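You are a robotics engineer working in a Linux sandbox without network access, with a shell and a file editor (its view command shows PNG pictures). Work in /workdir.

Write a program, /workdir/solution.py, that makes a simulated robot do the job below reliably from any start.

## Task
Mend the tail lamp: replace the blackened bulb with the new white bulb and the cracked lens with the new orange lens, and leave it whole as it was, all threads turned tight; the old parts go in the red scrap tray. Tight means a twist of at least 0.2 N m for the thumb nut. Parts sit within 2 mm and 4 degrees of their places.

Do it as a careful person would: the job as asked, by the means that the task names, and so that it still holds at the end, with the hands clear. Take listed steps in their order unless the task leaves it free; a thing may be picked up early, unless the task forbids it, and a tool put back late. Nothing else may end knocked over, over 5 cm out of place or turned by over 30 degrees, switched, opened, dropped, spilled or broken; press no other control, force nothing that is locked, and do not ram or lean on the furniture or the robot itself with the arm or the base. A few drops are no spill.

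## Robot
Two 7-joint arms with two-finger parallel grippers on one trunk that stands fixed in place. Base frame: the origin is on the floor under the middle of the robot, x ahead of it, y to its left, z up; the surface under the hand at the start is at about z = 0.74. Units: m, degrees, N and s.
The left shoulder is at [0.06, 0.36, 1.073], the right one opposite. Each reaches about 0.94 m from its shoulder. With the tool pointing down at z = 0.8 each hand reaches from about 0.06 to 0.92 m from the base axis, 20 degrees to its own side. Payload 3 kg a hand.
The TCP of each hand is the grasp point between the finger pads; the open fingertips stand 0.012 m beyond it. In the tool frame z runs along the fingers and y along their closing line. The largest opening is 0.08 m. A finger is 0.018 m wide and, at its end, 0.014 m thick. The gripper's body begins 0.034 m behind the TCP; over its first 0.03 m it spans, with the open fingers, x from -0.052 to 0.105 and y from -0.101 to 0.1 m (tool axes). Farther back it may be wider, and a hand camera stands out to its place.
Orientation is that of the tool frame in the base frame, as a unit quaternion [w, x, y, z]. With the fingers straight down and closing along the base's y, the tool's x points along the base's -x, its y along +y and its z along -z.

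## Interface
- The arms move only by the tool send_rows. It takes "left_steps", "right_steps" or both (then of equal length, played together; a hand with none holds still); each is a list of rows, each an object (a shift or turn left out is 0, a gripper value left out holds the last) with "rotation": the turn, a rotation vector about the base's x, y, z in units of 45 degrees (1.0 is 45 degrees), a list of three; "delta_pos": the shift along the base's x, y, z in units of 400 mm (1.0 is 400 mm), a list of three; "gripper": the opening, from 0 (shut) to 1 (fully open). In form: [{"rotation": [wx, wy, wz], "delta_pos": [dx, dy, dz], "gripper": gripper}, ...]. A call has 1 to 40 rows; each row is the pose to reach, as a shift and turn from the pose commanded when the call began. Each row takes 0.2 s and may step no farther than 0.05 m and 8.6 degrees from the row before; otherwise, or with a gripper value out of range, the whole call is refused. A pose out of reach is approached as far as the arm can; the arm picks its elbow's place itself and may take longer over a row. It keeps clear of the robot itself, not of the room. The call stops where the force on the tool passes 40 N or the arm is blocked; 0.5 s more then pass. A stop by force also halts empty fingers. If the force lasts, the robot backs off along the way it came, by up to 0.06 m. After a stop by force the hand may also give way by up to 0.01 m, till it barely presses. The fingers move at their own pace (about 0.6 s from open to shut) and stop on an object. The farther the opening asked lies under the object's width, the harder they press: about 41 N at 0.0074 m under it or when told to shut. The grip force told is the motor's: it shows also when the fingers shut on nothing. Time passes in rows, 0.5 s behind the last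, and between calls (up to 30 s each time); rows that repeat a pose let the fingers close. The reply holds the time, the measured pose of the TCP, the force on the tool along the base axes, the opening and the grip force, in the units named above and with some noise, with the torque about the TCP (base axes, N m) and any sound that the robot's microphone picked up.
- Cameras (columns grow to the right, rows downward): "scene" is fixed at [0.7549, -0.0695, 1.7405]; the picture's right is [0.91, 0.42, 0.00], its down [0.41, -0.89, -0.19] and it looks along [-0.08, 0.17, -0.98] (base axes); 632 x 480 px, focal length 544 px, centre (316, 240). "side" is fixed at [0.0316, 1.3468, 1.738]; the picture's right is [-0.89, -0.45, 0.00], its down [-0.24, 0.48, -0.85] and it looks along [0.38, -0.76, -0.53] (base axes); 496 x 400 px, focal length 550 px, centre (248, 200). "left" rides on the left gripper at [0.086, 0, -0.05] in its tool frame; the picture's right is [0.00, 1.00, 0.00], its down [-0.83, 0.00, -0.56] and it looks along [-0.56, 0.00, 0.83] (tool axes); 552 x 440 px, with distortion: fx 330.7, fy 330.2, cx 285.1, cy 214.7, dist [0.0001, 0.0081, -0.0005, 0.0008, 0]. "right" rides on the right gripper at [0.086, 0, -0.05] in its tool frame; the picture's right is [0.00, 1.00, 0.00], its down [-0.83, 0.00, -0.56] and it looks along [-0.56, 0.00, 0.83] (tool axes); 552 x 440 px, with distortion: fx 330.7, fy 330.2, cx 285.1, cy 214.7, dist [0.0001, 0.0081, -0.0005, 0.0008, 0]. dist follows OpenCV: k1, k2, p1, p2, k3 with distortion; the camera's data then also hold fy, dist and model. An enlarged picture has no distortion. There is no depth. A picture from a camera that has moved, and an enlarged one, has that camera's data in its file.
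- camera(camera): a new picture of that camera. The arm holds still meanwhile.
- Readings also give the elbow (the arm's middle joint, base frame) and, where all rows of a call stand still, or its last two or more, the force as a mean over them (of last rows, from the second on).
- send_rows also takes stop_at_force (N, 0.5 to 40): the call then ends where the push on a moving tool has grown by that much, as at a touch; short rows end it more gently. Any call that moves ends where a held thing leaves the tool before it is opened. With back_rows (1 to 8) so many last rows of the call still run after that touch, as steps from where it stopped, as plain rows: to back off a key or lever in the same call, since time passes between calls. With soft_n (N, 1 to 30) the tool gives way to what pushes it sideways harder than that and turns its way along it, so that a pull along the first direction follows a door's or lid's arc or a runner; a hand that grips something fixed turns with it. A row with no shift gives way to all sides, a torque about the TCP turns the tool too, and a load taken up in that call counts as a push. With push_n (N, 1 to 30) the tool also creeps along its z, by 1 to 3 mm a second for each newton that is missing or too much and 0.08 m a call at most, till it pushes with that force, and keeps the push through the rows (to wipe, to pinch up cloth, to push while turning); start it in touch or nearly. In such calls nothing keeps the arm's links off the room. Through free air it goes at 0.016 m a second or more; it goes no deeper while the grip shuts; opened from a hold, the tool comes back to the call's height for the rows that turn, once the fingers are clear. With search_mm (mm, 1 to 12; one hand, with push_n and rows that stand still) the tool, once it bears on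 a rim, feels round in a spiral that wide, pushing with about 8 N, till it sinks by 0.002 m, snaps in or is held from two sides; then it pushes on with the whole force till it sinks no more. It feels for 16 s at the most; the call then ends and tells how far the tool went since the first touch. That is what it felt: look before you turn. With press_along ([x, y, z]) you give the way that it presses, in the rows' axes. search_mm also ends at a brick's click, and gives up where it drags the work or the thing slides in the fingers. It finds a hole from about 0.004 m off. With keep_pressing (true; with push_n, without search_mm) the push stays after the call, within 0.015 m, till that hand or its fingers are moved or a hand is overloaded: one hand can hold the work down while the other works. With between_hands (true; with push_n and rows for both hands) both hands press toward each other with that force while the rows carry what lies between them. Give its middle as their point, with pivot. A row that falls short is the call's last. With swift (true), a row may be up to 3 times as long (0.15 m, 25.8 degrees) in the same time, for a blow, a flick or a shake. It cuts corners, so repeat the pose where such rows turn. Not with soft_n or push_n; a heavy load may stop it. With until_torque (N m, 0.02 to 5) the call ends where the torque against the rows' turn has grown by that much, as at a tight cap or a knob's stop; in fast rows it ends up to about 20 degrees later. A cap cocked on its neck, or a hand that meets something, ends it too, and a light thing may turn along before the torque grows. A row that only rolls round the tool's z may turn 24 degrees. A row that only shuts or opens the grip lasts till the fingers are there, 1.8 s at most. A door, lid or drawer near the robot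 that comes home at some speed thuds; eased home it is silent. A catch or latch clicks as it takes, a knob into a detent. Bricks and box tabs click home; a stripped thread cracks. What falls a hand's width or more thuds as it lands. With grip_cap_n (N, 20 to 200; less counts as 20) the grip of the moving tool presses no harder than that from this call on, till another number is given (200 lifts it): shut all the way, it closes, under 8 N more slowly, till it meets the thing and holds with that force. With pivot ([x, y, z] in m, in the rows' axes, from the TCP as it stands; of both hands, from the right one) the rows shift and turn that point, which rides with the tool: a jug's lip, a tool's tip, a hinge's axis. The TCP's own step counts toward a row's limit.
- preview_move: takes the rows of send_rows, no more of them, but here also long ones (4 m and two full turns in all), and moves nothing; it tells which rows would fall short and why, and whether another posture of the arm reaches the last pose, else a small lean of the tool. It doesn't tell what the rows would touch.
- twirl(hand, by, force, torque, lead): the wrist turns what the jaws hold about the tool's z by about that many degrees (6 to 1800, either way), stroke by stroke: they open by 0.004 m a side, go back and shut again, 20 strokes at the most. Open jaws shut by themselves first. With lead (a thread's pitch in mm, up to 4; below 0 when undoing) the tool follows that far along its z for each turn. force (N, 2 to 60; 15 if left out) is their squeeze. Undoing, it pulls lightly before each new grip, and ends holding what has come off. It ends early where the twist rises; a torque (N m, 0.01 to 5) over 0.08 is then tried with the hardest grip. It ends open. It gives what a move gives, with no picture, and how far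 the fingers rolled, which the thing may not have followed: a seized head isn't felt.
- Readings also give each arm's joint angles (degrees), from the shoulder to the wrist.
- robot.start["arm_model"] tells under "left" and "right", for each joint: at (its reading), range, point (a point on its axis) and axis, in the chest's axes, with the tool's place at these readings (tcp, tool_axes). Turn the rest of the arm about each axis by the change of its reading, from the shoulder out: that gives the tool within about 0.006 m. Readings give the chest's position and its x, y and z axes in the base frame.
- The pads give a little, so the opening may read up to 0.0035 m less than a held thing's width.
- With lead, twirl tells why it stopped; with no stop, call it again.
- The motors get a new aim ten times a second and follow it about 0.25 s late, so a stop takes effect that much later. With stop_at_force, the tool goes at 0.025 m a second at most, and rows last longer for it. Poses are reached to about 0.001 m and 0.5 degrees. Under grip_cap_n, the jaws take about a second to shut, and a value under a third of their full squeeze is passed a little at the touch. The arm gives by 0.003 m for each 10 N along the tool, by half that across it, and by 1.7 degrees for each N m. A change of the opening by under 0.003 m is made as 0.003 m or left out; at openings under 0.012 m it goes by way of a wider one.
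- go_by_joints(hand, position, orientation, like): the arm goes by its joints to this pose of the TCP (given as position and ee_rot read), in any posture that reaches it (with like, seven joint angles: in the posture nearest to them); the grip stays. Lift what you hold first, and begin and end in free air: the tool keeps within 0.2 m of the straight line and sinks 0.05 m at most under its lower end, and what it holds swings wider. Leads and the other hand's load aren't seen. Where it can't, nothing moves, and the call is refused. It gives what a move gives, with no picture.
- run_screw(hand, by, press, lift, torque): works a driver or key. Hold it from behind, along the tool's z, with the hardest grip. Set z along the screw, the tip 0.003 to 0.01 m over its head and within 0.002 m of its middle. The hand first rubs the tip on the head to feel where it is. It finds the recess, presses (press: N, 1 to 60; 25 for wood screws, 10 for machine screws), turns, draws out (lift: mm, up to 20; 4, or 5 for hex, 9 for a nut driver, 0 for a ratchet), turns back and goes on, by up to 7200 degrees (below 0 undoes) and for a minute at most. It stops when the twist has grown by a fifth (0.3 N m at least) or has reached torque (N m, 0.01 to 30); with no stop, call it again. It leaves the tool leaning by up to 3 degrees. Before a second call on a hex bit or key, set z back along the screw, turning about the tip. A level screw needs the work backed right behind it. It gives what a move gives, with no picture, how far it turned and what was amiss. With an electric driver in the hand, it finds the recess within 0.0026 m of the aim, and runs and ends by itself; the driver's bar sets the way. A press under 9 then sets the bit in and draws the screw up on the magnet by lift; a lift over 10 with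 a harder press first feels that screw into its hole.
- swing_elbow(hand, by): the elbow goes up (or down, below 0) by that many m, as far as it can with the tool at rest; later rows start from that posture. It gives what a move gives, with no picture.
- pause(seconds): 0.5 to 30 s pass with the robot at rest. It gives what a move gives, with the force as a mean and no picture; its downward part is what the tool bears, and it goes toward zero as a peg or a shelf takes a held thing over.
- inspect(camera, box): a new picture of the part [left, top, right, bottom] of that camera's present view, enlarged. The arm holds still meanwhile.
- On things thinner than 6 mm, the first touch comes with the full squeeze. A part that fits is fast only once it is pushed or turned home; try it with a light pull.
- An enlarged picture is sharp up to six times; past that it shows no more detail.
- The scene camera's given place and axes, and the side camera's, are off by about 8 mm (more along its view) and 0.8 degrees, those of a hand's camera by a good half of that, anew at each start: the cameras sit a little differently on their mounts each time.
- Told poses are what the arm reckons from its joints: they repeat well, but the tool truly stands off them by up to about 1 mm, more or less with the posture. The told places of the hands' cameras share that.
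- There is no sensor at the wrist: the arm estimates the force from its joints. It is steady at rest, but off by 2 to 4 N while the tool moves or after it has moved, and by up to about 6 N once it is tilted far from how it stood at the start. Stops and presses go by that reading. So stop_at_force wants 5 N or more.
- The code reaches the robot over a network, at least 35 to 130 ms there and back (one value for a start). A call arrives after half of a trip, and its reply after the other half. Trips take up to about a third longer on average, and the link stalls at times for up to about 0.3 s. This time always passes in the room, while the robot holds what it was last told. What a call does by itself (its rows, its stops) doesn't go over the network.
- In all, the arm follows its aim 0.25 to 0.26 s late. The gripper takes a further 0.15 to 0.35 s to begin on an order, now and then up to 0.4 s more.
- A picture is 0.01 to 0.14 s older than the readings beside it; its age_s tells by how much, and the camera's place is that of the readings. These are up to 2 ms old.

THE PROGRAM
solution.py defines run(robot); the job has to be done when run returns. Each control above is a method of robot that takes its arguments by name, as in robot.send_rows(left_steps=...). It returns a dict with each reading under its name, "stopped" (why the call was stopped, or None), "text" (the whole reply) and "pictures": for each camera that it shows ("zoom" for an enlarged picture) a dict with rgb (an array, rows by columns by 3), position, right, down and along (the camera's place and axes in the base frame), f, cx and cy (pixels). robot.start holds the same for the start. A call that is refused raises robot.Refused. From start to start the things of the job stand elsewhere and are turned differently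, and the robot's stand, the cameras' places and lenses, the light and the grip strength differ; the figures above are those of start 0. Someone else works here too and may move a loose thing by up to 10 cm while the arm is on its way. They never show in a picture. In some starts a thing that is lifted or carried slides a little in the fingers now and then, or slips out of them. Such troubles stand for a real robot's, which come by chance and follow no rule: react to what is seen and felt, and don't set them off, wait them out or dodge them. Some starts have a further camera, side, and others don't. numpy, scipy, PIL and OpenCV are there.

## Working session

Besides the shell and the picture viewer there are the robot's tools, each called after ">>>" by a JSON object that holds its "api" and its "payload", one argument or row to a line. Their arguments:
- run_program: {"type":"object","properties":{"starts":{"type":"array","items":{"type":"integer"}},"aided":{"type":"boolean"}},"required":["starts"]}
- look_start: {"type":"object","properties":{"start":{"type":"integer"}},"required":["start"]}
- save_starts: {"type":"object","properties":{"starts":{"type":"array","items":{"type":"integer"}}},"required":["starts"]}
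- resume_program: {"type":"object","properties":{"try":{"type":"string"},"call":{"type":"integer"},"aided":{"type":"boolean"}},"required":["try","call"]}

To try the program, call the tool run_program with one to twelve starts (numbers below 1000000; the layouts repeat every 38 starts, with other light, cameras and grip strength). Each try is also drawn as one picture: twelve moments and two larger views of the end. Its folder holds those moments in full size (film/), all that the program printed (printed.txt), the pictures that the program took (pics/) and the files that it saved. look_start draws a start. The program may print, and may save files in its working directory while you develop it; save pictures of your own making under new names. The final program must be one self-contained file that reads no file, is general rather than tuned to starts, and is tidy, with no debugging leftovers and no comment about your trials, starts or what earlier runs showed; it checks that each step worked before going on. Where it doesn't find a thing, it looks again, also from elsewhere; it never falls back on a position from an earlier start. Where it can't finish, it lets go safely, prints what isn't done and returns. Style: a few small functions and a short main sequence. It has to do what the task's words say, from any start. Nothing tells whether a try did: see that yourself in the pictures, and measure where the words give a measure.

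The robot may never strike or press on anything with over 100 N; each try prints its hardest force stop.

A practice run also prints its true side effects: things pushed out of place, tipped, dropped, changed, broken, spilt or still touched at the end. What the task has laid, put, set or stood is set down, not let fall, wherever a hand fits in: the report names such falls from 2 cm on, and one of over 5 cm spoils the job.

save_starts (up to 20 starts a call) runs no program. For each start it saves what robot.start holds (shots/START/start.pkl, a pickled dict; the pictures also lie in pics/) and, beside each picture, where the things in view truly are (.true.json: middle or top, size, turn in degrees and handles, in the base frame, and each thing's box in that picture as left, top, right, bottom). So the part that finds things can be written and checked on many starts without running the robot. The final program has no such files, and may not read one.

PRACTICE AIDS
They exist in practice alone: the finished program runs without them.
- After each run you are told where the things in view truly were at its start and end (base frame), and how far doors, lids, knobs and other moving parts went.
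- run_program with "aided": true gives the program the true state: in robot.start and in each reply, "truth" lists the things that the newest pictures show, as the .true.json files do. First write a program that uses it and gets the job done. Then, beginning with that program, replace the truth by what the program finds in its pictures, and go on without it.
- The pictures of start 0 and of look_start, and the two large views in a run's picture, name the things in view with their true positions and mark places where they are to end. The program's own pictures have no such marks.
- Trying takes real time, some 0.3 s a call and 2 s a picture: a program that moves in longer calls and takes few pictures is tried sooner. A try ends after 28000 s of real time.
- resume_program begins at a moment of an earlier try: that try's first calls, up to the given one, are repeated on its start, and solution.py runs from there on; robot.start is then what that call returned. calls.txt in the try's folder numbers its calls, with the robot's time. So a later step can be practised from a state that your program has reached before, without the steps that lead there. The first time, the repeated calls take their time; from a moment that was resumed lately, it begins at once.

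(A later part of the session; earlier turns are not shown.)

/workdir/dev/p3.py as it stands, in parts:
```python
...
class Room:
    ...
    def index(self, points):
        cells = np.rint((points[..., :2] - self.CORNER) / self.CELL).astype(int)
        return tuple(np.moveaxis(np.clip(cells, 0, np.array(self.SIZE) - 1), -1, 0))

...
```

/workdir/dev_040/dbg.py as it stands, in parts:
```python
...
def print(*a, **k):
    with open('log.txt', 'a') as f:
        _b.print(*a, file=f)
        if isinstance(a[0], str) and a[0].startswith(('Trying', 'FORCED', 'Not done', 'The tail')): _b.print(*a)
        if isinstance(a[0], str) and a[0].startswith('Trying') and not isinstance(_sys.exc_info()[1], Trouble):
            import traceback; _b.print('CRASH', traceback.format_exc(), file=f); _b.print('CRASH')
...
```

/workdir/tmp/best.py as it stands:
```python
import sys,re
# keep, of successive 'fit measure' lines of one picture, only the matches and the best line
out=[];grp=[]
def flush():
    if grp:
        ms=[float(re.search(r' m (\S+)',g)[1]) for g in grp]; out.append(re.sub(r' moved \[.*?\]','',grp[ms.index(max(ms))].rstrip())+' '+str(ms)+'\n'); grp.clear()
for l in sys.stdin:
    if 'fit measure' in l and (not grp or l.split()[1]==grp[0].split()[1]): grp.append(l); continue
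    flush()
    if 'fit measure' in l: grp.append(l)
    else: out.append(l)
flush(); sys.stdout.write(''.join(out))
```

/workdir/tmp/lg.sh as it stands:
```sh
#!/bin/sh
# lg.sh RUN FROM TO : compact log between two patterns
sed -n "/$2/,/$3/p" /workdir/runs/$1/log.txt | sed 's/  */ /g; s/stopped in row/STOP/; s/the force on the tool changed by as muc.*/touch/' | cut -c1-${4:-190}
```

>>> {"api": "run_program", "payload": {
  "starts": [212,175,360,1142,1145,1146,1148,1149,1150,1151,1152,1153],
  "aided": true
}}

```text
start 212: the program ran to its end; ended at 1129 s after 518 calls; force stops 0; side effects: none; picture: runs/043_start212/film.png
truly, at the start (base frame, m): tail lamp body middle [0.703, 0.143, 0.766], turned -114.0 degrees; orange lens middle [0.689, 0.482, 0.76], turned -156.0 degrees; red lens middle [0.703, 0.143, 0.782], turned -114.0 degrees; white lens middle [0.678, 0.086, 0.782], turned -114.0 degrees; chrome bezel middle [0.703, 0.143, 0.773], turned -114.0 degrees; white bulb middle [0.843, 0.285, 0.751], turned -24.0 degrees; thumb nut middle [0.746, 0.24, 0.786], turned -114.0 degrees; thumb nut middle [0.66, 0.046, 0.786], turned -114.0 degrees; cracked lens middle [0.728, 0.2, 0.782], turned -114.0 degrees; red scrap tray inside top [0.77, -0.155, 0.744], turned -90.0 degrees; red scrap tray middle [0.77, -0.155, 0.755], turned -90.0 degrees; drilled block middle [0.79, 0.435, 0.749], turned -90.0 degrees
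truly, at the end (base frame, m): tail lamp body middle [0.701, 0.141, 0.766], turned -114.0 degrees; orange lens middle [0.725, 0.198, 0.782], turned -170.0 degrees; red lens middle [0.7, 0.141, 0.782], turned -106.0 degrees; white lens middle [0.676, 0.085, 0.782], turned -116.0 degrees; chrome bezel middle [0.7, 0.142, 0.773], turned -114.0 degrees; white bulb middle [0.725, 0.198, 0.768], turned -46.0 degrees; thumb nut middle [0.743, 0.238, 0.786], turned -67.0 degrees; thumb nut middle [0.658, 0.044, 0.786], turned 166.0 degrees; blackened bulb middle [0.77, -0.111, 0.766], turned -90.0 degrees; cracked lens middle [0.771, -0.17, 0.764], turned 0.0 degrees; red scrap tray inside top [0.77, -0.155, 0.744], turned -90.0 degrees
Trying to undo a thumb nut: the thumb nut slipped out of the fingers
Trying to loosen the blackened bulb: the right hand doesn't rest on the lamp
The tail lamp is mended.

start 175: the program ran to its end; ended at 1045 s after 497 calls; force stops 0; side effects: none; picture: runs/043_start175/film.png
truly, at the start (base frame, m): tail lamp body middle [0.784, 0.132, 0.766], turned -63.0 degrees; orange lens middle [0.639, 0.099, 0.76], turned -70.0 degrees; red lens middle [0.784, 0.132, 0.782], turned -63.0 degrees; white lens middle [0.813, 0.077, 0.782], turned -63.0 degrees; chrome bezel middle [0.784, 0.132, 0.773], turned -63.0 degrees; white bulb middle [0.626, 0.236, 0.751], turned 20.0 degrees; thumb nut middle [0.736, 0.226, 0.786], turned -63.0 degrees; thumb nut middle [0.833, 0.037, 0.786], turned -63.0 degrees; cracked lens middle [0.756, 0.187, 0.782], turned -63.0 degrees; red scrap tray inside top [0.77, -0.105, 0.744], turned -90.0 degrees; red scrap tray middle [0.77, -0.105, 0.755], turned -90.0 degrees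; drilled block middle [0.79, 0.485, 0.749], turned -90.0 degrees
truly, at the end (base frame, m): tail lamp body middle [0.782, 0.132, 0.766], turned -63.0 degrees; orange lens middle [0.754, 0.187, 0.782], turned -108.0 degrees; red lens middle [0.782, 0.132, 0.782], turned -63.0 degrees; white lens middle [0.81, 0.077, 0.782], turned -63.0 degrees; chrome bezel middle [0.781, 0.132, 0.773], turned -63.0 degrees; white bulb middle [0.753, 0.187, 0.768], turned -18.0 degrees; thumb nut middle [0.733, 0.226, 0.786], turned -106.0 degrees; thumb nut middle [0.83, 0.038, 0.786], turned -60.0 degrees; blackened bulb middle [0.754, -0.061, 0.766], turned -91.0 degrees; cracked lens middle [0.769, -0.12, 0.764], turned 6.0 degrees; red scrap tray inside top [0.77, -0.105, 0.744], turned -90.0 degrees
The tail lamp is mended.

start 360: the program ran to its end; ended at 1068 s after 487 calls; force stops 0; side effects: none; picture: runs/043_start360/film.png
truly, at the start (base frame, m): tail lamp body middle [0.706, 0.232, 0.766], turned -152.0 degrees; orange lens middle [0.945, 0.364, 0.76], turned 135.0 degrees; red lens middle [0.706, 0.232, 0.782], turned -152.0 degrees; white lens middle [0.651, 0.204, 0.782], turned -152.0 degrees; chrome bezel middle [0.706, 0.232, 0.773], turned -152.0 degrees; white bulb middle [0.659, 0.5, 0.751], turned -69.0 degrees; thumb nut middle [0.8, 0.281, 0.786], turned -152.0 degrees; thumb nut middle [0.612, 0.183, 0.786], turned -152.0 degrees; cracked lens middle [0.761, 0.261, 0.782], turned -152.0 degrees; red scrap tray inside top [0.77, -0.105, 0.744], turned -90.0 degrees; red scrap tray middle [0.77, -0.105, 0.755], turned -90.0 degrees; drilled block middle [0.79, 0.485, 0.749], turned -90.0 degrees; tail lamp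 leaflet middle [0.974, 0.07, 0.873], turned -88.0 degrees
truly, at the end (base frame, m): tail lamp body middle [0.705, 0.231, 0.766], turned -152.0 degrees; orange lens middle [0.76, 0.261, 0.782], turned 168.0 degrees; red lens middle [0.704, 0.232, 0.782], turned -152.0 degrees; white lens middle [0.65, 0.202, 0.782], turned -152.0 degrees; chrome bezel middle [0.704, 0.232, 0.773], turned -152.0 degrees; white bulb middle [0.759, 0.261, 0.768], turned -180.0 degrees; thumb nut middle [0.798, 0.281, 0.786], turned 155.0 degrees; thumb nut middle [0.611, 0.182, 0.786], turned -163.0 degrees; blackened bulb middle [0.745, -0.061, 0.766], turned -90.0 degrees; cracked lens middle [0.773, -0.142, 0.764], turned 0.0 degrees; red scrap tray inside top [0.769, -0.105, 0.744], turned -90.0 degrees
The tail lamp is mended.

start 1142: the program ran to its end; ended at 1094 s after 484 calls; force stops 0; side effects: none; picture: runs/043_start1142/film.png
truly, at the start (base frame, m): tail lamp body middle [0.794, 0.091, 0.766], turned -126.0 degrees; orange lens middle [0.601, 0.226, 0.76], turned -26.0 degrees; red lens middle [0.794, 0.091, 0.782], turned -126.0 degrees; white lens middle [0.758, 0.041, 0.782], turned -126.0 degrees; chrome bezel middle [0.794, 0.091, 0.773], turned -126.0 degrees; white bulb middle [0.878, 0.295, 0.751], turned 28.0 degrees; thumb nut middle [0.856, 0.177, 0.786], turned -126.0 degrees; thumb nut middle [0.733, 0.005, 0.786], turned -126.0 degrees; cracked lens middle [0.83, 0.141, 0.782], turned -126.0 degrees; red scrap tray inside top [0.793, -0.136, 0.744], turned 5.0 degrees; drilled block middle [0.79, 0.335, 0.749], turned -90.0 degrees; red scrap tray middle [0.793, -0.136, 0.755], turned 5.0 degrees
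truly, at the end (base frame, m): tail lamp body middle [0.791, 0.088, 0.766], turned -125.0 degrees; orange lens middle [0.827, 0.14, 0.782], turned -46.0 degrees; red lens middle [0.791, 0.088, 0.782], turned -126.0 degrees; white lens middle [0.755, 0.037, 0.782], turned -126.0 degrees; chrome bezel middle [0.79, 0.089, 0.773], turned -125.0 degrees; white bulb middle [0.827, 0.139, 0.768], turned -70.0 degrees; thumb nut middle [0.853, 0.175, 0.786], turned 55.0 degrees; thumb nut middle [0.73, 0.002, 0.786], turned -161.0 degrees; blackened bulb middle [0.834, -0.145, 0.755], turned -157.0 degrees; cracked lens middle [0.783, -0.136, 0.764], turned -85.0 degrees; red scrap tray inside top [0.793, -0.136, 0.744], turned 5.0 degrees
The tail lamp is mended.

start 1145: the program ran to its end; ended at 1144 s after 531 calls; force stops 0; side effects: none; picture: runs/043_start1145/film.png
truly, at the start (base frame, m): tail lamp body middle [0.73, 0.115, 0.766], turned -144.0 degrees; orange lens middle [0.628, 0.443, 0.76], turned 79.0 degrees; red lens middle [0.73, 0.115, 0.782], turned -144.0 degrees; white lens middle [0.68, 0.078, 0.782], turned -144.0 degrees; chrome bezel middle [0.73, 0.115, 0.773], turned -144.0 degrees; white bulb middle [0.618, 0.286, 0.751], turned -52.0 degrees; thumb nut middle [0.815, 0.178, 0.786], turned -144.0 degrees; thumb nut middle [0.644, 0.052, 0.786], turned -144.0 degrees; cracked lens middle [0.78, 0.152, 0.782], turned -144.0 degrees; red scrap tray inside top [0.72, -0.155, 0.744], turned -90.0 degrees; red scrap tray middle [0.72, -0.155, 0.755], turned -90.0 degrees; drilled block middle [0.74, 0.435, 0.749], turned -90.0 degrees
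truly, at the end (base frame, m): tail lamp body middle [0.729, 0.114, 0.766], turned -143.0 degrees; orange lens middle [0.779, 0.151, 0.782], turned 48.0 degrees; red lens middle [0.729, 0.114, 0.782], turned -136.0 degrees; white lens middle [0.679, 0.078, 0.782], turned -142.0 degrees; chrome bezel middle [0.729, 0.115, 0.773], turned -143.0 degrees; white bulb middle [0.779, 0.152, 0.768], turned -89.0 degrees; thumb nut middle [0.814, 0.178, 0.786], turned 121.0 degrees; thumb nut middle [0.644, 0.051, 0.786], turned 118.0 degrees; blackened bulb middle [0.704, -0.119, 0.766], turned -90.0 degrees; cracked lens middle [0.722, -0.169, 0.764], turned 6.0 degrees; red scrap tray inside top [0.72, -0.155, 0.744], turned -90.0 degrees; drilled block middle [0.74, 0.435, 0.749], turned -90.0 degrees
Trying to undo a thumb nut: the thumb nut slipped out of the fingers
Trying to put the bezel back: the bezel slipped out of the fingers
The tail lamp is mended.

start 1146: the program ran to its end; ended at 1054 s after 494 calls; force stops 0; side effects: none; picture: runs/043_start1146/film.png
truly, at the start (base frame, m): tail lamp body middle [0.764, 0.05, 0.766], turned -129.0 degrees; orange lens middle [0.686, 0.327, 0.76], turned -125.0 degrees; red lens middle [0.764, 0.05, 0.782], turned -129.0 degrees; white lens middle [0.725, 0.002, 0.782], turned -129.0 degrees; chrome bezel middle [0.764, 0.05, 0.773], turned -129.0 degrees; white bulb middle [0.64, 0.228, 0.751], turned -173.0 degrees; thumb nut middle [0.83, 0.133, 0.786], turned -129.0 degrees; thumb nut middle [0.697, -0.032, 0.786], turned -129.0 degrees; cracked lens middle [0.803, 0.099, 0.782], turned -129.0 degrees; red scrap tray inside top [0.77, -0.205, 0.744], turned -90.0 degrees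; red scrap tray middle [0.77, -0.205, 0.755], turned -90.0 degrees; drilled block middle [0.79, 0.385, 0.749], turned -90.0 degrees
truly, at the end (base frame, m): tail lamp body middle [0.762, 0.049, 0.766], turned -129.0 degrees; orange lens middle [0.8, 0.098, 0.782], turned -154.0 degrees; red lens middle [0.761, 0.049, 0.782], turned -129.0 degrees; white lens middle [0.723, 0.001, 0.782], turned -129.0 degrees; chrome bezel middle [0.761, 0.05, 0.773], turned -129.0 degrees; white bulb middle [0.801, 0.098, 0.768], turned -164.0 degrees; thumb nut middle [0.828, 0.132, 0.786], turned 111.0 degrees; thumb nut middle [0.695, -0.033, 0.786], turned 157.0 degrees; blackened bulb middle [0.761, -0.167, 0.766], turned -90.0 degrees; cracked lens middle [0.769, -0.221, 0.764], turned 0.0 degrees; red scrap tray inside top [0.77, -0.205, 0.744], turned -90.0 degrees
The tail lamp is mended.

start 1148: the program ran to its end; ended at 852 s after 440 calls; force stops 0; side effects: lamp bulb0 on the floor; picture: runs/043_start1148/film.png
truly, at the start (base frame, m): tail lamp body middle [0.655, 0.04, 0.766], turned -16.0 degrees; orange lens middle [0.618, 0.246, 0.76], turned 64.0 degrees; red lens middle [0.655, 0.04, 0.782], turned -16.0 degrees; white lens middle [0.715, 0.023, 0.782], turned -16.0 degrees; chrome bezel middle [0.655, 0.04, 0.773], turned -16.0 degrees; white bulb middle [0.544, 0.348, 0.751], turned 145.0 degrees; thumb nut middle [0.554, 0.07, 0.786], turned -16.0 degrees; thumb nut middle [0.757, 0.01, 0.786], turned -16.0 degrees; cracked lens middle [0.596, 0.057, 0.782], turned -16.0 degrees; red scrap tray inside top [0.72, -0.205, 0.744], turned -90.0 degrees; red scrap tray middle [0.72, -0.205, 0.755], turned -90.0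 degrees; drilled block middle [0.74, 0.385, 0.749], turned -90.0 degrees; tail lamp leaflet middle [0.914, -0.042, 0.873], turned -92.0 degrees
truly, at the end (base frame, m): tail lamp body middle [0.658, 0.04, 0.766], turned -74.0 degrees; orange lens middle [0.618, 0.246, 0.76], turned 64.0 degrees; red lens middle [0.658, 0.04, 0.782], turned -73.0 degrees; white lens middle [0.676, -0.019, 0.782], turned -73.0 degrees; chrome bezel middle [0.63, 0.431, 0.745], turned -74.0 degrees; thumb nut middle [0.526, 0.22, 0.747], turned -73.0 degrees; thumb nut middle [0.509, -0.081, 0.747], turned -78.0 degrees; blackened bulb middle [0.704, -0.16, 0.766], turned -90.0 degrees; cracked lens middle [0.717, -0.22, 0.764], turned -179.0 degrees; red scrap tray inside top [0.72, -0.205, 0.744], turned -90.0 degrees; drilled block middle [0.74, 0.385, 0.749], turned -90.0 degrees
truly, parts that move: top tool chest drawer slides from 0 (shut) to 375 (open) mm: 0 at the start, 0 to 0 on the way, 0 at the end
Trying to find the things: the right camera's pictures don't agree
Trying to find the things: the right camera's pictures don't agree
Trying to find the things: the right camera's pictures don't agree
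Trying to fit the new bulb: the new bulb isn't to be seen
Trying to fit the new bulb: the new bulb isn't to be seen
Trying to fit the new bulb: the left hand finds no room or doesn't reach
Trying to fit the new bulb: the left hand finds no room or doesn't reach
Trying to fit the new bulb: the left hand finds no room or doesn't reach
Trying to fit the new bulb: the left hand finds no room or doesn't reach
Trying to fit the new bulb: the left hand finds no room or doesn't reach
Not done: fit the new bulb; fit the new lens; put the bezel back; screw a thumb nut tight; screw a thumb nut tight; put the lamp back

start 1149: the program ran to its end; ended at 1064 s after 507 calls; force stops 0; side effects: none; picture: runs/043_start1149/film.png
truly, at the start (base frame, m): tail lamp body middle [0.639, 0.144, 0.766], turned -83.0 degrees; orange lens middle [0.492, 0.248, 0.76], turned -142.0 degrees; red lens middle [0.639, 0.144, 0.782], turned -83.0 degrees; white lens middle [0.647, 0.082, 0.782], turned -83.0 degrees; chrome bezel middle [0.639, 0.144, 0.773], turned -83.0 degrees; white bulb middle [0.753, 0.231, 0.751], turned 73.0 degrees; thumb nut middle [0.625, 0.249, 0.786], turned -83.0 degrees; thumb nut middle [0.652, 0.039, 0.786], turned -83.0 degrees; cracked lens middle [0.631, 0.205, 0.782], turned -83.0 degrees; red scrap tray inside top [0.67, -0.155, 0.744], turned -90.0 degrees; red scrap tray middle [0.67, -0.155, 0.755], turned -90.0 degrees; drilled block middle [0.69, 0.435, 0.749], turned -90.0 degrees
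truly, at the end (base frame, m): tail lamp body middle [0.635, 0.141, 0.766], turned -83.0 degrees; orange lens middle [0.627, 0.202, 0.782], turned -176.0 degrees; red lens middle [0.635, 0.14, 0.782], turned -83.0 degrees; white lens middle [0.643, 0.079, 0.782], turned -83.0 degrees; chrome bezel middle [0.634, 0.14, 0.773], turned -83.0 degrees; white bulb middle [0.627, 0.202, 0.768], turned -122.0 degrees; thumb nut middle [0.622, 0.246, 0.786], turned 176.0 degrees; thumb nut middle [0.648, 0.036, 0.786], turned -42.0 degrees; blackened bulb middle [0.679, -0.119, 0.766], turned -91.0 degrees; cracked lens middle [0.669, -0.171, 0.764], turned 0.0 degrees; red scrap tray inside top [0.67, -0.155, 0.744], turned -90.0 degrees; drilled block middle [0.69, 0.435, 0.749], turned -90.0 degrees
The tail lamp is mended.

start 1150: the program ran to its end; ended at 1035 s after 486 calls; force stops 0; side effects: none; picture: runs/043_start1150/film.png
truly, at the start (base frame, m): tail lamp body middle [0.773, 0.021, 0.766], turned -55.0 degrees; orange lens middle [0.599, 0.257, 0.76], turned 151.0 degrees; red lens middle [0.773, 0.021, 0.782], turned -55.0 degrees; white lens middle [0.809, -0.03, 0.782], turned -55.0 degrees; chrome bezel middle [0.773, 0.021, 0.773], turned -55.0 degrees; white bulb middle [0.672, 0.247, 0.751], turned 52.0 degrees; thumb nut middle [0.713, 0.109, 0.786], turned -55.0 degrees; thumb nut middle [0.834, -0.066, 0.786], turned -55.0 degrees; cracked lens middle [0.738, 0.072, 0.782], turned -55.0 degrees; red scrap tray inside top [0.77, -0.255, 0.744], turned -90.0 degrees; red scrap tray middle [0.77, -0.255, 0.755], turned -90.0 degrees; drilled block middle [0.79, 0.335, 0.749], turned -90.0 degrees
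truly, at the end (base frame, m): tail lamp body middle [0.771, 0.022, 0.766], turned -55.0 degrees; orange lens middle [0.736, 0.073, 0.782], turned 160.0 degrees; red lens middle [0.771, 0.022, 0.782], turned -56.0 degrees; white lens middle [0.806, -0.029, 0.782], turned -56.0 degrees; chrome bezel middle [0.771, 0.021, 0.773], turned -56.0 degrees; white bulb middle [0.736, 0.073, 0.768], turned -51.0 degrees; thumb nut middle [0.711, 0.109, 0.786], turned 167.0 degrees; thumb nut middle [0.831, -0.065, 0.786], turned -94.0 degrees; blackened bulb middle [0.742, -0.293, 0.766], turned -90.0 degrees; cracked lens middle [0.768, -0.248, 0.764], turned 0.0 degrees; red scrap tray inside top [0.767, -0.256, 0.744], turned -91.0 degrees
The tail lamp is mended.

start 1151: the program ran to its end; ended at 1062 s after 488 calls; force stops 0; side effects: none; picture: runs/043_start1151/film.png
truly, at the start (base frame, m): tail lamp body middle [0.631, 0.144, 0.766], turned -141.0 degrees; orange lens middle [0.614, 0.468, 0.76], turned 0.0 degrees; red lens middle [0.631, 0.144, 0.782], turned -141.0 degrees; white lens middle [0.583, 0.105, 0.782], turned -141.0 degrees; chrome bezel middle [0.631, 0.144, 0.773], turned -141.0 degrees; white bulb middle [0.614, 0.307, 0.751], turned -48.0 degrees; thumb nut middle [0.713, 0.211, 0.786], turned -141.0 degrees; thumb nut middle [0.549, 0.077, 0.786], turned -141.0 degrees; cracked lens middle [0.679, 0.183, 0.782], turned -141.0 degrees; red scrap tray inside top [0.72, -0.155, 0.744], turned -90.0 degrees; drilled block middle [0.74, 0.435, 0.749], turned -90.0 degrees; red scrap tray middle [0.72, -0.155, 0.755], turned -90.0 degrees; tail lamp leaflet middle [0.904, 0.269, 0.873], turned -91.0 degrees
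truly, at the end (base frame, m): tail lamp body middle [0.63, 0.144, 0.766], turned -140.0 degrees; orange lens middle [0.678, 0.183, 0.782], turned -35.0 degrees; red lens middle [0.629, 0.144, 0.782], turned -141.0 degrees; white lens middle [0.582, 0.104, 0.782], turned -141.0 degrees; chrome bezel middle [0.629, 0.144, 0.773], turned 40.0 degrees; white bulb middle [0.677, 0.183, 0.768], turned -124.0 degrees; thumb nut middle [0.711, 0.211, 0.786], turned 56.0 degrees; thumb nut middle [0.548, 0.076, 0.786], turned -156.0 degrees; blackened bulb middle [0.712, -0.116, 0.766], turned -89.0 degrees; cracked lens middle [0.719, -0.17, 0.764], turned 0.0 degrees; red scrap tray inside top [0.72, -0.155, 0.744], turned -90.0 degrees; drilled block middle [0.74, 0.435, 0.749], turned -90.0 degrees
The tail lamp is mended.

start 1152: the program ran to its end; ended at 1006 s after 448 calls; force stops 0; side effects: none; picture: runs/043_start1152/film.png
truly, at the start (base frame, m): tail lamp body middle [0.766, 0.123, 0.766], turned -106.0 degrees; orange lens middle [0.612, 0.244, 0.76], turned 151.0 degrees; red lens middle [0.766, 0.123, 0.782], turned -106.0 degrees; white lens middle [0.749, 0.063, 0.782], turned -106.0 degrees; chrome bezel middle [0.766, 0.123, 0.773], turned -106.0 degrees; white bulb middle [0.567, 0.153, 0.751], turned -133.0 degrees; thumb nut middle [0.796, 0.225, 0.786], turned -106.0 degrees; thumb nut middle [0.737, 0.021, 0.786], turned -106.0 degrees; cracked lens middle [0.784, 0.182, 0.782], turned -106.0 degrees; red scrap tray inside top [0.72, -0.205, 0.744], turned -90.0 degrees; red scrap tray middle [0.72, -0.205, 0.755], turned -90.0 degrees; drilled block middle [0.74, 0.385, 0.749], turned -90.0 degrees
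truly, at the end (base frame, m): tail lamp body middle [0.762, 0.119, 0.766], turned -106.0 degrees; orange lens middle [0.779, 0.179, 0.782], turned 151.0 degrees; red lens middle [0.762, 0.119, 0.782], turned -106.0 degrees; white lens middle [0.745, 0.061, 0.782], turned -106.0 degrees; chrome bezel middle [0.761, 0.12, 0.773], turned -106.0 degrees; white bulb middle [0.78, 0.179, 0.768], turned 179.0 degrees; thumb nut middle [0.792, 0.221, 0.786], turned 17.0 degrees; thumb nut middle [0.733, 0.018, 0.786], turned 77.0 degrees; blackened bulb middle [0.726, -0.161, 0.766], turned -97.0 degrees; cracked lens middle [0.719, -0.221, 0.764], turned 0.0 degrees; red scrap tray inside top [0.72, -0.205, 0.744], turned -90.0 degrees; drilled block middle [0.74, 0.385, 0.749], turned -90.0 degrees
The tail lamp is mended.

start 1153: the program ran to its end; ended at 1069 s after 491 calls; force stops 0; side effects: none; picture: runs/043_start1153/film.png
truly, at the start (base frame, m): tail lamp body middle [0.814, 0.099, 0.766], turned -102.0 degrees; orange lens middle [0.708, 0.304, 0.76], turned -3.0 degrees; red lens middle [0.814, 0.099, 0.782], turned -102.0 degrees; white lens middle [0.802, 0.039, 0.782], turned -102.0 degrees; chrome bezel middle [0.814, 0.099, 0.773], turned -102.0 degrees; white bulb middle [0.785, 0.278, 0.751], turned -99.0 degrees; thumb nut middle [0.836, 0.203, 0.786], turned -102.0 degrees; thumb nut middle [0.793, -0.004, 0.786], turned -102.0 degrees; cracked lens middle [0.827, 0.16, 0.782], turned -102.0 degrees; red scrap tray inside top [0.82, -0.155, 0.744], turned -90.0 degrees
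truly, at the end (base frame, m): tail lamp body middle [0.813, 0.098, 0.766], turned -102.0 degrees; orange lens middle [0.826, 0.159, 0.782], turned -20.0 degrees; red lens middle [0.814, 0.099, 0.782], turned -105.0 degrees; white lens middle [0.8, 0.038, 0.782], turned -104.0 degrees; chrome bezel middle [0.813, 0.099, 0.773], turned -103.0 degrees; white bulb middle [0.827, 0.159, 0.768], turned 156.0 degrees; thumb nut middle [0.836, 0.202, 0.786], turned 139.0 degrees; thumb nut middle [0.791, -0.005, 0.786], turned -135.0 degrees; blackened bulb middle [0.791, -0.124, 0.766], turned -90.0 degrees; cracked lens middle [0.812, -0.17, 0.764], turned -165.0 degrees; red scrap tray inside top [0.817, -0.154, 0.744], turned -89.0 degrees
The tail lamp is mended.
```

```bash
cd /workdir && tmp/lg.sh 043_start1148 "=====.*survey" "=====.*unscrew" 200 | python3 tmp/best.py | grep -v "free_hands" | cut -c1-230 | head -60; grep -n "thud" runs/043_start1148/log.txt | cut -c1-200
```

```text
===== 0.0 #0 survey []
 18.9 #14 fit find_lamp lamp [0.6697 0.0394 0.74 ] [343.9 0. 0. ] m 0.92 moved [ 3.7 -0.6 0. ] ('ERR', [14.7, -0.6], 0.766, -16.0, 0) 
 18.9 #14 fit find_lamp lamp [0.6658 0.0412 0.74 ] [344.4 0. 0. ] m 0.87 moved [ 3.2 -3.5 0. ] ('ERR', [10.8, 1.2], 0.766, -16.0, 0) 
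 18.9 #14 fit find_lamp lamp [0.6512 0.0511 0.74 ] [343.9 0. 0. ] m 0.70 moved [ 0.2 -4.7 0. ] ('ERR', [-3.8, 11.1], 0.766, -16.0, 0) 
 32.5 #22 fit calibrate lamp [0.6653 0.038 0.74 ] [343.7 0. 0. ] m 0.29 moved [-4.4 -1.4 0. ] ('ERR', [10.3, -2.0], 0.766, -16.0, 0) [-0.0019 -0.0043 -0.0082 -0.6043 -0.4125 -0.2266]
 32.5 #22 fit calibrate lamp [0.6641 0.0371 0.74 ] [343. 0. 0.] m 0.43 moved [-1.2 -0.9 0. ] ('ERR', [9.1, -2.9], 0.766, -16.0, 0) [ 0. -0.0041 -0.0087 -1.1114 -1.5022 0.1298]
Trying to find the things: the right camera's pictures don't agree
 42.1 #28 by joints right [-47.4, -42.3, 35.6, 155.5, 26.2, 63.4, -31.4] -> [-4.3, -34.9, -5.4, 156.6, -3.8, 58.2, -6.9] None
 60.2 #40 fit find_lamp lamp [0.6702 0.0394 0.74 ] [343.9 0. 0. ] m 0.91 moved [4.2 2.4 0. ] ('ERR', [15.2, -0.6], 0.766, -16.0, 0) 
 60.2 #40 fit find_lamp lamp [0.6662 0.0424 0.74 ] [344.3 0. 0. ] m 0.83 moved [ 6.2 -2.1 0. ] ('ERR', [11.2, 2.4], 0.766, -16.0, 0) 
 60.2 #40 fit find_lamp lamp [0.6519 0.0508 0.74 ] [343.9 0. 0. ] m 0.71 moved [-0.4 0.5 0. ] ('ERR', [-3.1, 10.8], 0.766, -16.0, 0) 
 73.5 #48 fit calibrate lamp [0.6652 0.0389 0.74 ] [343.3 0. 0. ] m 0.30 moved [-5. -0.5 0. ] ('ERR', [10.2, -1.1], 0.766, -16.0, 0) [-0.0009 -0.0044 -0.0071 -0.4796 -0.4902 -0.3134]
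 73.5 #48 fit calibrate lamp [0.664 0.0375 0.74 ] [343.5 0. 0. ] m 0.43 moved [-1.2 -1.4 0. ] ('ERR', [9.0, -2.5], 0.766, -16.0, 0) [-0.0003 -0.004 -0.0083 -1.0983 -1.1907 -0.2664]
Trying to find the things: the right camera's pictures don't agree
 83.0 #54 by joints right [-50.5, -44.0, 38.6, 155.2, 28.7, 64.6, -33.8] -> [-4.2, -35.0, -5.5, 156.7, -3.9, 58.1, -6.7] None
 95.2 #63 by joints left [7.0, -36.4, -16.6, 156.5, -11.2, 59.1, -0.8] -> [-4.2, -34.8, -5.8, 156.5, -3.9, 58.3, -6.8] None
 102.3 #67 fit find_lamp lamp [0.6666 0.0494 0.74 ] [339.8 0. 0. ] m 0.42 moved [-1.9 -2.6 0. ] ('ERR', [11.6, 9.4], 0.766, -16.0, 0) 
 102.3 #67 fit find_lamp lamp [0.6693 0.0396 0.74 ] [344. 0. 0.] m 0.93 moved [ 3.3 -0.4 0. ] ('ERR', [14.3, -0.4], 0.766, -16.0, 0) 
 102.3 #67 fit find_lamp lamp [0.6654 0.0414 0.74 ] [344.3 0. 0. ] m 0.88 moved [4.9 0.4 0. ] ('ERR', [10.4, 1.4], 0.766, -16.0, 0) 
 102.3 #67 fit find_lamp lamp [0.6524 0.0519 0.74 ] [343.9 0. 0. ] m 0.65 moved [-3.6 -2.1 0. ] ('ERR', [-2.6, 11.9], 0.766, -16.0, 0) 
 116.0 #75 fit calibrate lamp [0.6652 0.0386 0.74 ] [343.6 0. 0. ] m 0.29 moved [-4.1 -1. 0. ] ('ERR', [10.2, -1.4], 0.766, -16.0, 0) [-0.0011 -0.0042 -0.0072 -0.4385 -0.5396 -0.3458]
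 116.0 #75 fit calibrate lamp [0.6649 0.0369 0.74 ] [343.9 0. 0. ] m 0.44 moved [-0.3 -1.8 0. ] ('ERR', [9.9, -3.1], 0.766, -16.0, 0) [ 0.0013 -0.0011 -0.0086 -0.2795 -1.6779 -0.639 ]
Trying to find the things: the right camera's pictures don't agree
 125.5 #81 by joints right [-48.1, -43.0, 36.4, 155.6, 27.0, 63.5, -32.3] -> [-4.4, -35.1, -5.6, 156.8, -3.7, 58.0, -6.9] None
 143.9 #93 fit find_lamp lamp [0.6708 0.0598 0.74 ] [343.8 0. 0. ] m 0.39 moved [0.3 1.8 0. ] ('ERR', [15.8, 19.8], 0.766, -16.0, 0) 
 143.9 #93 fit find_lamp lamp [0.6663 0.0417 0.74 ] [344.3 0. 0. ] m 0.85 moved [ 7. -4.3 0. ] ('ERR', [11.3, 1.7], 0.766, -16.0, 0) 
 143.9 #93 fit find_lamp lamp [0.6512 0.0501 0.74 ] [344. 0. 0.] m 0.71 moved [-0.6 -1.2 0. ] ('ERR', [-3.8, 10.1], 0.766, -16.0, 0) 
 156.9 #101 fit calibrate lamp [0.6555 0.04 0.74 ] [344. 0. 0.] m 0.87 moved [-10.7 -1.8 0. ] ('ERR', [0.5, -0.0], 0.766, -16.0, 0) [-0.0037 0.0005 0.0102 0.1126 -0.3172 -0.1946]
 156.9 #101 fit calibrate lamp [0.6555 0.04 0.74 ] [343.7 0. 0. ] m 0.92 moved [-0. -0. 0.] ('ERR', [0.5, -0.0], 0.766, -16.0, 0) [-0.0025 -0. 0.0099 -0.0039 -0.7221 -0.0264]
 166.3 #105 by joints right [-49.2, -42.8, 37.1, 155.3, 27.7, 64.0, -33.3] -> [-4.2, -35.0, -5.5, 156.7, -3.9, 58.1, -6.8] None
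 182.5 #113 fit calibrate lamp [0.6566 0.0391 0.74 ] [344.1 0. 0. ] m 0.90 moved [ 1.1 -0.8 0. ] ('ERR', [1.6, -0.9], 0.766, -16.0, 0) [-0.0036 -0.0037 -0.0059 0.5834 0.3737 0.4121]
 182.5 #113 fit calibrate lamp [0.6567 0.0391 0.74 ] [343.8 0. 0. ] m 0.92 moved [ 0. -0. 0.] ('ERR', [1.7, -0.9], 0.766, -16.0, 0) [-0.0036 -0.0038 -0.0061 0.5722 0.3061 0.7797]
 182.5 #113 fit measure new lens [0.6192 0.2451 0.74 ] [0. 0. 0.] m 0.94 ('ERR', [1.2, -0.9], 0.76, 64.0, 0) [0.87, 0.94, 0.38, 0.87]
===== 182.5 #113 draw_lamp_near []
 work pose [ 0.6567 0.0391 0.74 343.7581 0. 0. ] -> [ 0.6567 0.0391 0.74 -74. 0. 0. ]
 193.5 #116 fit track lamp [0.6565 0.0391 0.74 ] [343.8 0. 0. ] m 0.83 moved [-0.2 -0. 0. ] ('ERR', [1.5, -0.9], 0.766, -16.0, 0) 
 193.5 plan slide_lamp [0.6565 0.0391 0.7715] 343.8 0.0
 195.1 #118 fit track lamp [0.6568 0.0393 0.74 ] [343.8 0. 0. ] m 0.90 moved [0.4 0.2 0. ] ('ERR', [1.8, -0.7], 0.766, -16.0, 0) 
 200.6 #122 l go<lower<slide_lamp [0.657 0.039 0.7738] [-16.4 -0.2] F [1.6, -0.8, -0.8] Tz -0.01 w 0.08 j3 16 
 203.1 #124 l grip<clasp<slide_lamp [0.657 0.0394 0.7715] [-15.9 -0.1] F [1.3, -1.7, -0.5] Tz 0.14 w 0.0639 j3 15 
 205.3 #125 l go<slide_lamp<draw_lamp_near [0.6562 0.0395 0.7716] [-73.5 -0.1] F [0.3, 0.4, 1.9] Tz 0.54 w 0.0639 j3 26 
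 206.3 #126 l grip<let_go<slide_lamp [0.6562 0.0394 0.7717] [-74. -0.] F [0.5, 0.1, 0.6] Tz 0.15 w 0.0799 j3 26 
 207.3 #127 l shift<back_off<slide_lamp [0.6566 0.0397 0.8313] [-74. -0.1] F [-0.2, 0.8, -0.4] Tz 0.06 w 0.0799 j3 29 
 208.7 #129 fit track lamp [0.6566 0.0403 0.74 ] [-433.7 0. 0. ] m 0.85 moved [0.4 0.8 0. ] ('ERR', [0.6, -0.7], 0.766, -74.0, 0) 
===== 208.7 #129 unscrew ['thumb nut']
187: 667.9 #313 l shift<back_off<set_down [0.4922 0.4213 0.82  ] [-163.6  -52.6] F [-0.1, -1.7, 2.8] Tz 0.07 w 0.0396 j3 53  ['heard: thud, thud, thud']
```

View /workdir/runs/043_start1148/film.png

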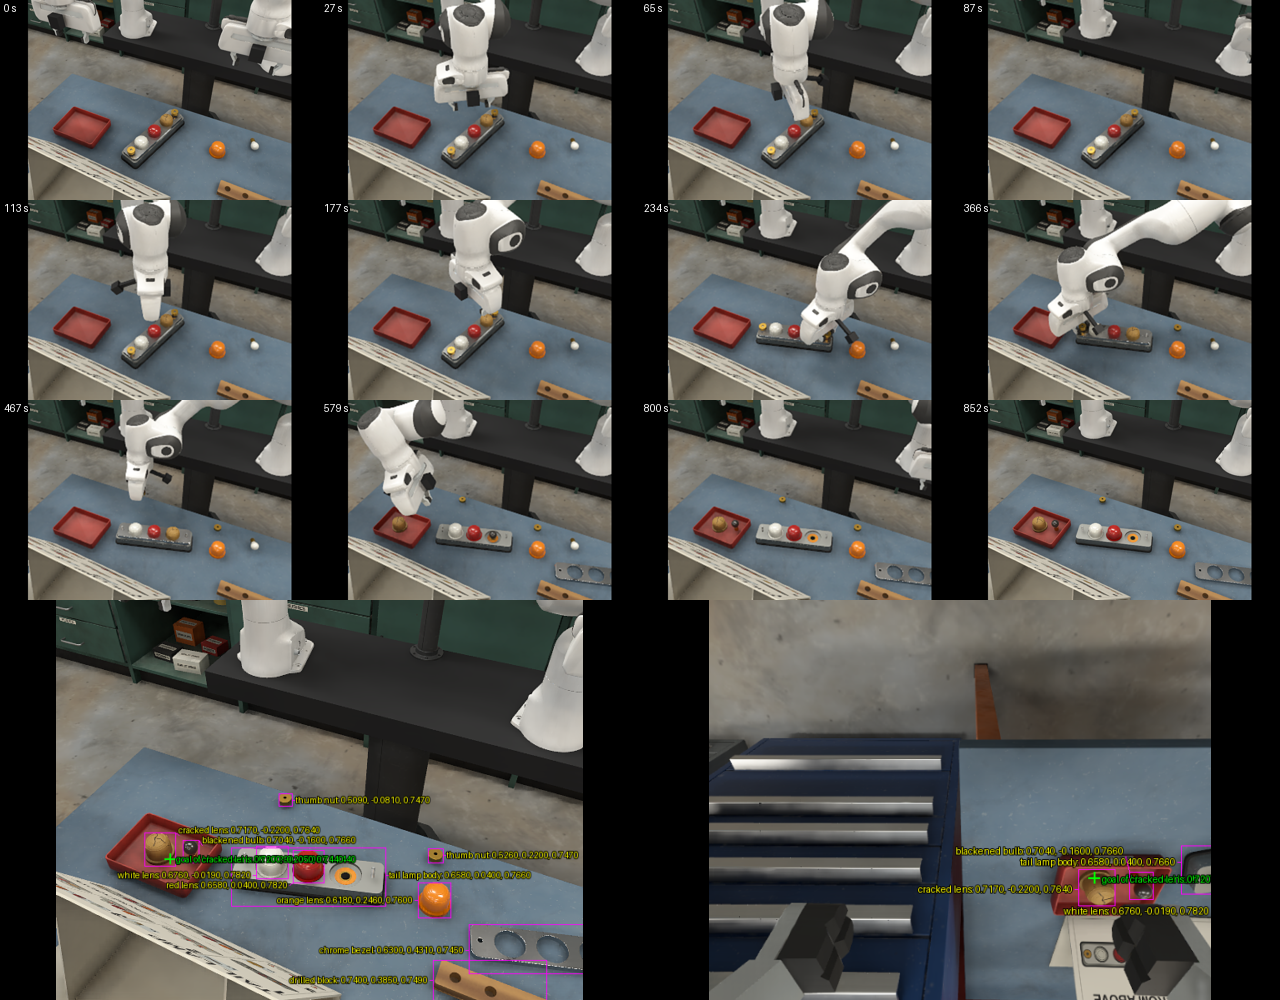

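```bash
cd /workdir && tmp/lg.sh 043_start1148 "=====.*fit_bulb" "Trying" 200 | python3 tmp/best.py | cut -c1-200 | head -30; grep -h "plan set_down" runs/043_start1148/log.txt; cat tmp/lv.py | head -40
```

```text
===== 611.2 #280 fit_bulb []
 615.3 #283 by joints right [8.2, -35.8, -17.4, 156.0, -12.3, 59.5, 0.4] -> [-4.1, -35.0, -5.7, 156.7, -4.1, 58.1, -6.5] None
 620.8 #285 fit track lamp [0.6595 0.0394 0.74 ] [-433.6 0. 0. ] m 0.92 moved [ 1.4 -0.9 0. ] ('ERR', [1.5, -0.6], 0.766, -74.0, 0) 
 620.8 plan reach_for [0.5527 0.3506 0.759 ] 24.8 0
 624.5 #287 fit measure new bulb [0.5533 0.351 0.753 ] [203.3 0. 0. ] m 0.84 ('ERR', [9.3, 3.0], 0.751, 145.0, 80) [0.32, 0.84]
 629.6 #291 l go<lower<reach_for [0.5532 0.3508 0.7609] [23.5 -0.2] F [1.2, -2.0, -0.8] Tz 0.2 w 0.042 j3 -7 
 632.2 #293 l grip<clasp<take [0.553 0.351 0.7586] [23. -0.2] F [-0.3, -1.7, -0.5] Tz 0.22 w 0.0236 j3 -7 
 633.0 #294 l shift<pick<fetch [0.5527 0.3511 0.7837] [23. -0.2] F [1.4, -0.8, -2.1] Tz -0.03 w 0.0236 j3 -8 
 633.0 plan set_down [0.51 0.4298 0.7582] 83.3 0
 638.0 #296 l go<set_down<park [0.5102 0.4299 0.766 ] [83.7 -0. ] F [0.2, 0.5, -2.3] Tz 0.15 w 0.0236 j3 -16 
 639.9 #297 l shift<touch_down<set_down [0.5104 0.4297 0.7588] [83.7 -0. ] F [0.1, 0.5, -1.4] Tz 0.13 w 0.0236 j3 -15 STOP 6 (left hand): touch
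 641.5 #298 l grip<let_go<set_down [0.5104 0.4297 0.7588] [83.7 -0. ] F [0.1, 0.5, -1.4] Tz 0.1 w 0.0397 j3 -15 
 642.5 #299 l shift<back_off<set_down [0.51 0.4297 0.8033] [83.7 -0. ] F [1.4, 1.1, -0.7] Tz 0.05 w 0.0397 j3 -22 
 642.5 plan reach_for [0.5104 0.43 0.759 ] 263.3 25.0
 648.8 #302 fit measure new bulb [0.5111 0.4289 0.753 ] [263. 0. 0.] m 1.00 ('ERR', [2.1, 8.9], 0.751, -155.0, 80) [0.29, 1.0]
 653.8 #305 l go<lower<reach_for [0.5109 0.4289 0.7605] [-97.3 24.8] F [-0.2, 0.5, -1.5] Tz 0.19 w 0.0427 j3 28 
 656.4 #307 l grip<clasp<take [0.5112 0.4289 0.759 ] [-96.8 25.1] F [-0.4, -0.8, -1.8] Tz 0.04 w 0.0236 j3 28 
 657.2 #308 l shift<pick<fetch [0.5112 0.4291 0.7841] [-96.6 25.2] F [1.3, -1.3, -1.6] Tz -0.09 w 0.0236 j3 29 
 657.2 plan set_down [0.5043 0.4285 0.772 ] -165 -55.0
 661.2 #309 l travel<set_down<park [0.5047 0.4291 0.8213] [-161.3 -50.6] F [-0.2, 0.0, 1.2] Tz 0.1 w 0.0236 j3 5 ['left hand out of reach, approached as far as the arm can: row 16 (row 16: joint 5 at 
 663.0 #310 l go<set_down<park [0.5057 0.4277 0.7987] [-164.1 -53.2] F [-1.0, -1.0, 1.8] Tz 0.15 w 0.0236 j3 55 ['left hand out of reach, approached as far as the arm can: row 4 (row 4: joint 5 at its
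 665.6 #311 l shift<touch_down<set_down [0.5063 0.4256 0.783 ] [-163.6 -53.2] F [1.8, -0.9, 1.5] Tz 0.38 w 0.0236 j3 46 ['left hand out of reach, approached as far as the arm can: row 10 (row 10: join
 666.9 #312 l grip<let_go<set_down [0.5062 0.4254 0.7829] [-163.5 -52.6] F [1.7, -0.8, 1.7] Tz 0.35 w 0.0396 j3 46 
 667.9 #313 l shift<back_off<set_down [0.4922 0.4213 0.82 ] [-163.6 -52.6] F [-0.1, -1.7, 2.8] Tz 0.07 w 0.0396 j3 53 ['heard: thud, thud, thud']
 667.9 plan reach_for [0.5119 0.4274 0.777 ] -433.6 0
 671.4 #315 fit measure new bulb [0.5923 0.4615 0.771 ] [0. 0. 0.] m 0.13 ('ERR', [724.3, 158.5], 0.011, -58.0, 80) [0.13]
 674.5 #317 fit measure new bulb [0.4631 0.5393 0.753 ] [286.5 0. 0. ] m 0.31 ('ERR', [595.1, 236.3], 0.011, -58.0, 80) [0.25, 0.31]
 677.1 #320 by joints left [-140.4, 49.4, 133.7, 154.1, -35.5, 69.2, 20.0] -> [-4.2, -34.7, -5.7, 156.4, -3.7, 58.5, -7.0] None
 684.8 #322 fit measure new bulb [0.6362 0.4199 0.771 ] [0. 0. 0.] m 0.33 ('ERR', [768.2, 116.9], 0.011, -58.0, 80) [0.33]
 695.5 #331 by joints left [5.7, -36.0, -15.5, 156.5, -10.7, 59.0, -1.4] -> [-4.3, -35.0, -5.7, 156.7, -3.7, 58.2, -7.1] None
 330.2    plan set_down [0.525  0.2201 0.7538] -433.8 0.0
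 465.2    plan set_down [ 0.51   -0.08    0.7543] -434.0 0.0
 484.9    plan set_down [0.6302 0.4295 0.7535] -433.2 0.0
 519.5    plan set_down [ 0.7196 -0.2201  0.7693] -0.1 0.0
 597.6    plan set_down [ 0.7038 -0.1596  0.7813] 89.9 0.0
 633.0    plan set_down [0.51   0.4298 0.7582] 83.3 0
 657.2    plan set_down [0.5043 0.4285 0.772 ] -165 -55.0
import sys,pickle,glob,json,types
sys.path.insert(0,'/workdir/tmp')
from off import mod,sheet
from ds import pic
import numpy as np,cv2
from scipy.spatial.transform import Rotation as Rot
np.set_printoptions(precision=4,suppress=True,linewidth=200)
def M(): return mod('p1.py','p2.py','p3.py','p4.py','p5.py')
class R:
    start={'left_position':[0.5,0.3,0.95],'left_ee_rot':[0,0,1,0],'right_position':[0.4,-0.42,1.04],'right_ee_rot':[0,0,1,0],'left_gripper_width':0.04,'right_gripper_width':0.08}
def entries(run):
    d='/workdir/runs/'+run; log=pickle.load(open(d+'/log.pkl','rb'))
    g=sorted((x for x in glob.glob(d+'/pics/*.png') if '/000_' not in x),key=lambda f:int(f.split('/')[-1].split('_')[0]))
    g=g[-len(log):]
    assert len(g)==len(log),(len(g),len(log))
    for l,f in zip(log,g): l['file']=f
    return log
def bench(m,l,**k):
    b=m.Bench(R); h=b.left if l['hand']=='left' else b.right; n=h.name
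    h.readings.update({n+'_position':l['pos'],n+'_ee_rot':np.roll(l['quat'],1),n+'_gripper_width':l['w']})
    h.mount,h.gain=l['mount'],l['gain']; b.lamp=l['lamp']
    for p,(place,pose,lying) in zip(b.parts,l['places']): p.place,p.pose,p.shape=place,pose,p.shapes[int(lying)]
    if l['load']: h.load,h.hang,h.load_turn=b.parts[l['load'][0]],l['load'][1],Rot.from_quat(l['load'][2])
    P=pic(l['file']); v=m.View(h,P,**k); v.rgb=P['rgb']
    return b,h,v
def draw(m,v,solids,pose,im=None,col=(0,255,0),k=2):
    if im is None: im=cv2.resize(v.rgb,None,fx=k,fy=k,interpolation=cv2.INTER_CUBIC)
    pts,_=m.outline(v,solids,pose,v.hand.mount)
    for p in v.pixels(m.placed(pts,pose)): cv2.circle(im,tuple(np.int32(np.rint((p+0.5)*k-0.5))),1,col,-1)
    return im
def true(l,name):
    return [t for t in l['truth'] or [] if t['name']==name and 'centre' in t]
```

View /workdir/runs/043_start1148/heights.png

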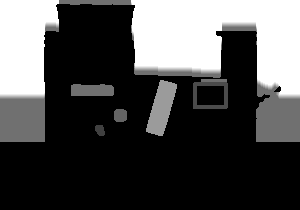

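```bash
cd /workdir && python3 - <<'E'
import glob,re,collections
import numpy as np
rows=[]
for f in sorted(glob.glob('runs/0[34]*_start*/log.txt')):
    L=open(f).read().split('\n')
    for i,l in enumerate(L):
        m=re.search(r'plan set_down \[\s*(\S+)\s+(\S+)\s+(\S+)\s*\] (\S+) (\S+)',l)
        if m and float(m.group(5))<-10:
            nxt=' '.join(L[i+1:i+6]); x,y=float(m.group(1)),float(m.group(2))
            b=np.degrees(np.arctan2(y-0.36,x-0.06))
            rows.append((float(m.group(4))-b,float(m.group(4)),float(m.group(5)),x,y,'out of reach' in nxt,f[5:-8]))
c=collections.Counter((r[1],r[2]) for r in rows); print(len(rows),sorted(c.items()))
for r in rows:
    if r[5]: print(r)
print(sorted(round(r[0]) for r in rows if r[2]==-55))
print('other out-of-reach:')
c=collections.Counter()
for f in sorted(glob.glob('runs/04*_start*/log.txt')):
    for l in open(f):
        if 'out of reach' in l: c[(l.split()[3] if l.split()[2] in 'lr' else l.split()[2], re.sub(r'row \d+','',l[l.index('as the arm can'):])[16:70].strip())]+=1
for k,v in c.most_common(): print(v,k)
E
grep -n "heard\|out of reach" runs/043_start1148/log.txt | sed -n 1,8p | cut -c140-420
```

```text
51 [((-535.7, -54.0), 1), ((-165.0, -55.0), 3), ((-135.0, -55.0), 8), ((-105.0, -55.0), 5), ((-75.0, -55.0), 6), ((-70.0, -55.0), 2), ((-45.0, -55.0), 10), ((-15.0, -55.0), 11), ((106.1, -15.0), 1), ((166.1, -15.0), 1), ((171.3, -45.0), 1), ((208.7, -45.0), 1), ((227.0, -15.0), 1)]
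(np.float64(-173.76457319075087), -165.0, -55.0, 0.5043, 0.4285, True, '043_start1148')
[-177, -174, -132, -128, -126, -112, -111, -108, -108, -105, -86, -85, -85, -84, -83, -81, -81, -81, -80, -77, -74, -73, -73, -66, -66, -61, -59, -56, -52, -51, -51, -46, -46, -41, -37, -34, -30, -26, -10, -10, 5, 5, 5, 7, 26]
other out-of-reach:
1 ('shift<touch_down<set_down', '(: the arm is stretched; short by 0.003 m and 0.0 deg')
1 ('travel<set_down<park', '(: joint 5 at its end (1 is at the shoulder); short b')
1 ('go<set_down<park', '(: joint 5 at its end (1 is at the shoulder); short b')
1 ('shift<touch_down<set_down', '(: joint 5 at its end (1 is at the shoulder); short b')
1 ('go<lower<reach_for', '(: joint 2, 7 at its end (1 is at the shoulder); shor')

each, approached as far as the arm can: row 16 (row 16: joint 5 at its end (1 is at the shoulder); short by 0.001 m and 6.0 degrees)']
ach, approached as far as the arm can: row 4 (row 4: joint 5 at its end (1 is at the shoulder); short by 0.01 m and 2.0 degrees)']
ut of reach, approached as far as the arm can: row 10 (row 10: joint 5 at its end (1 is at the shoulder); short by 0.003 m and 1.0 degrees)']
 thud, thud']
```

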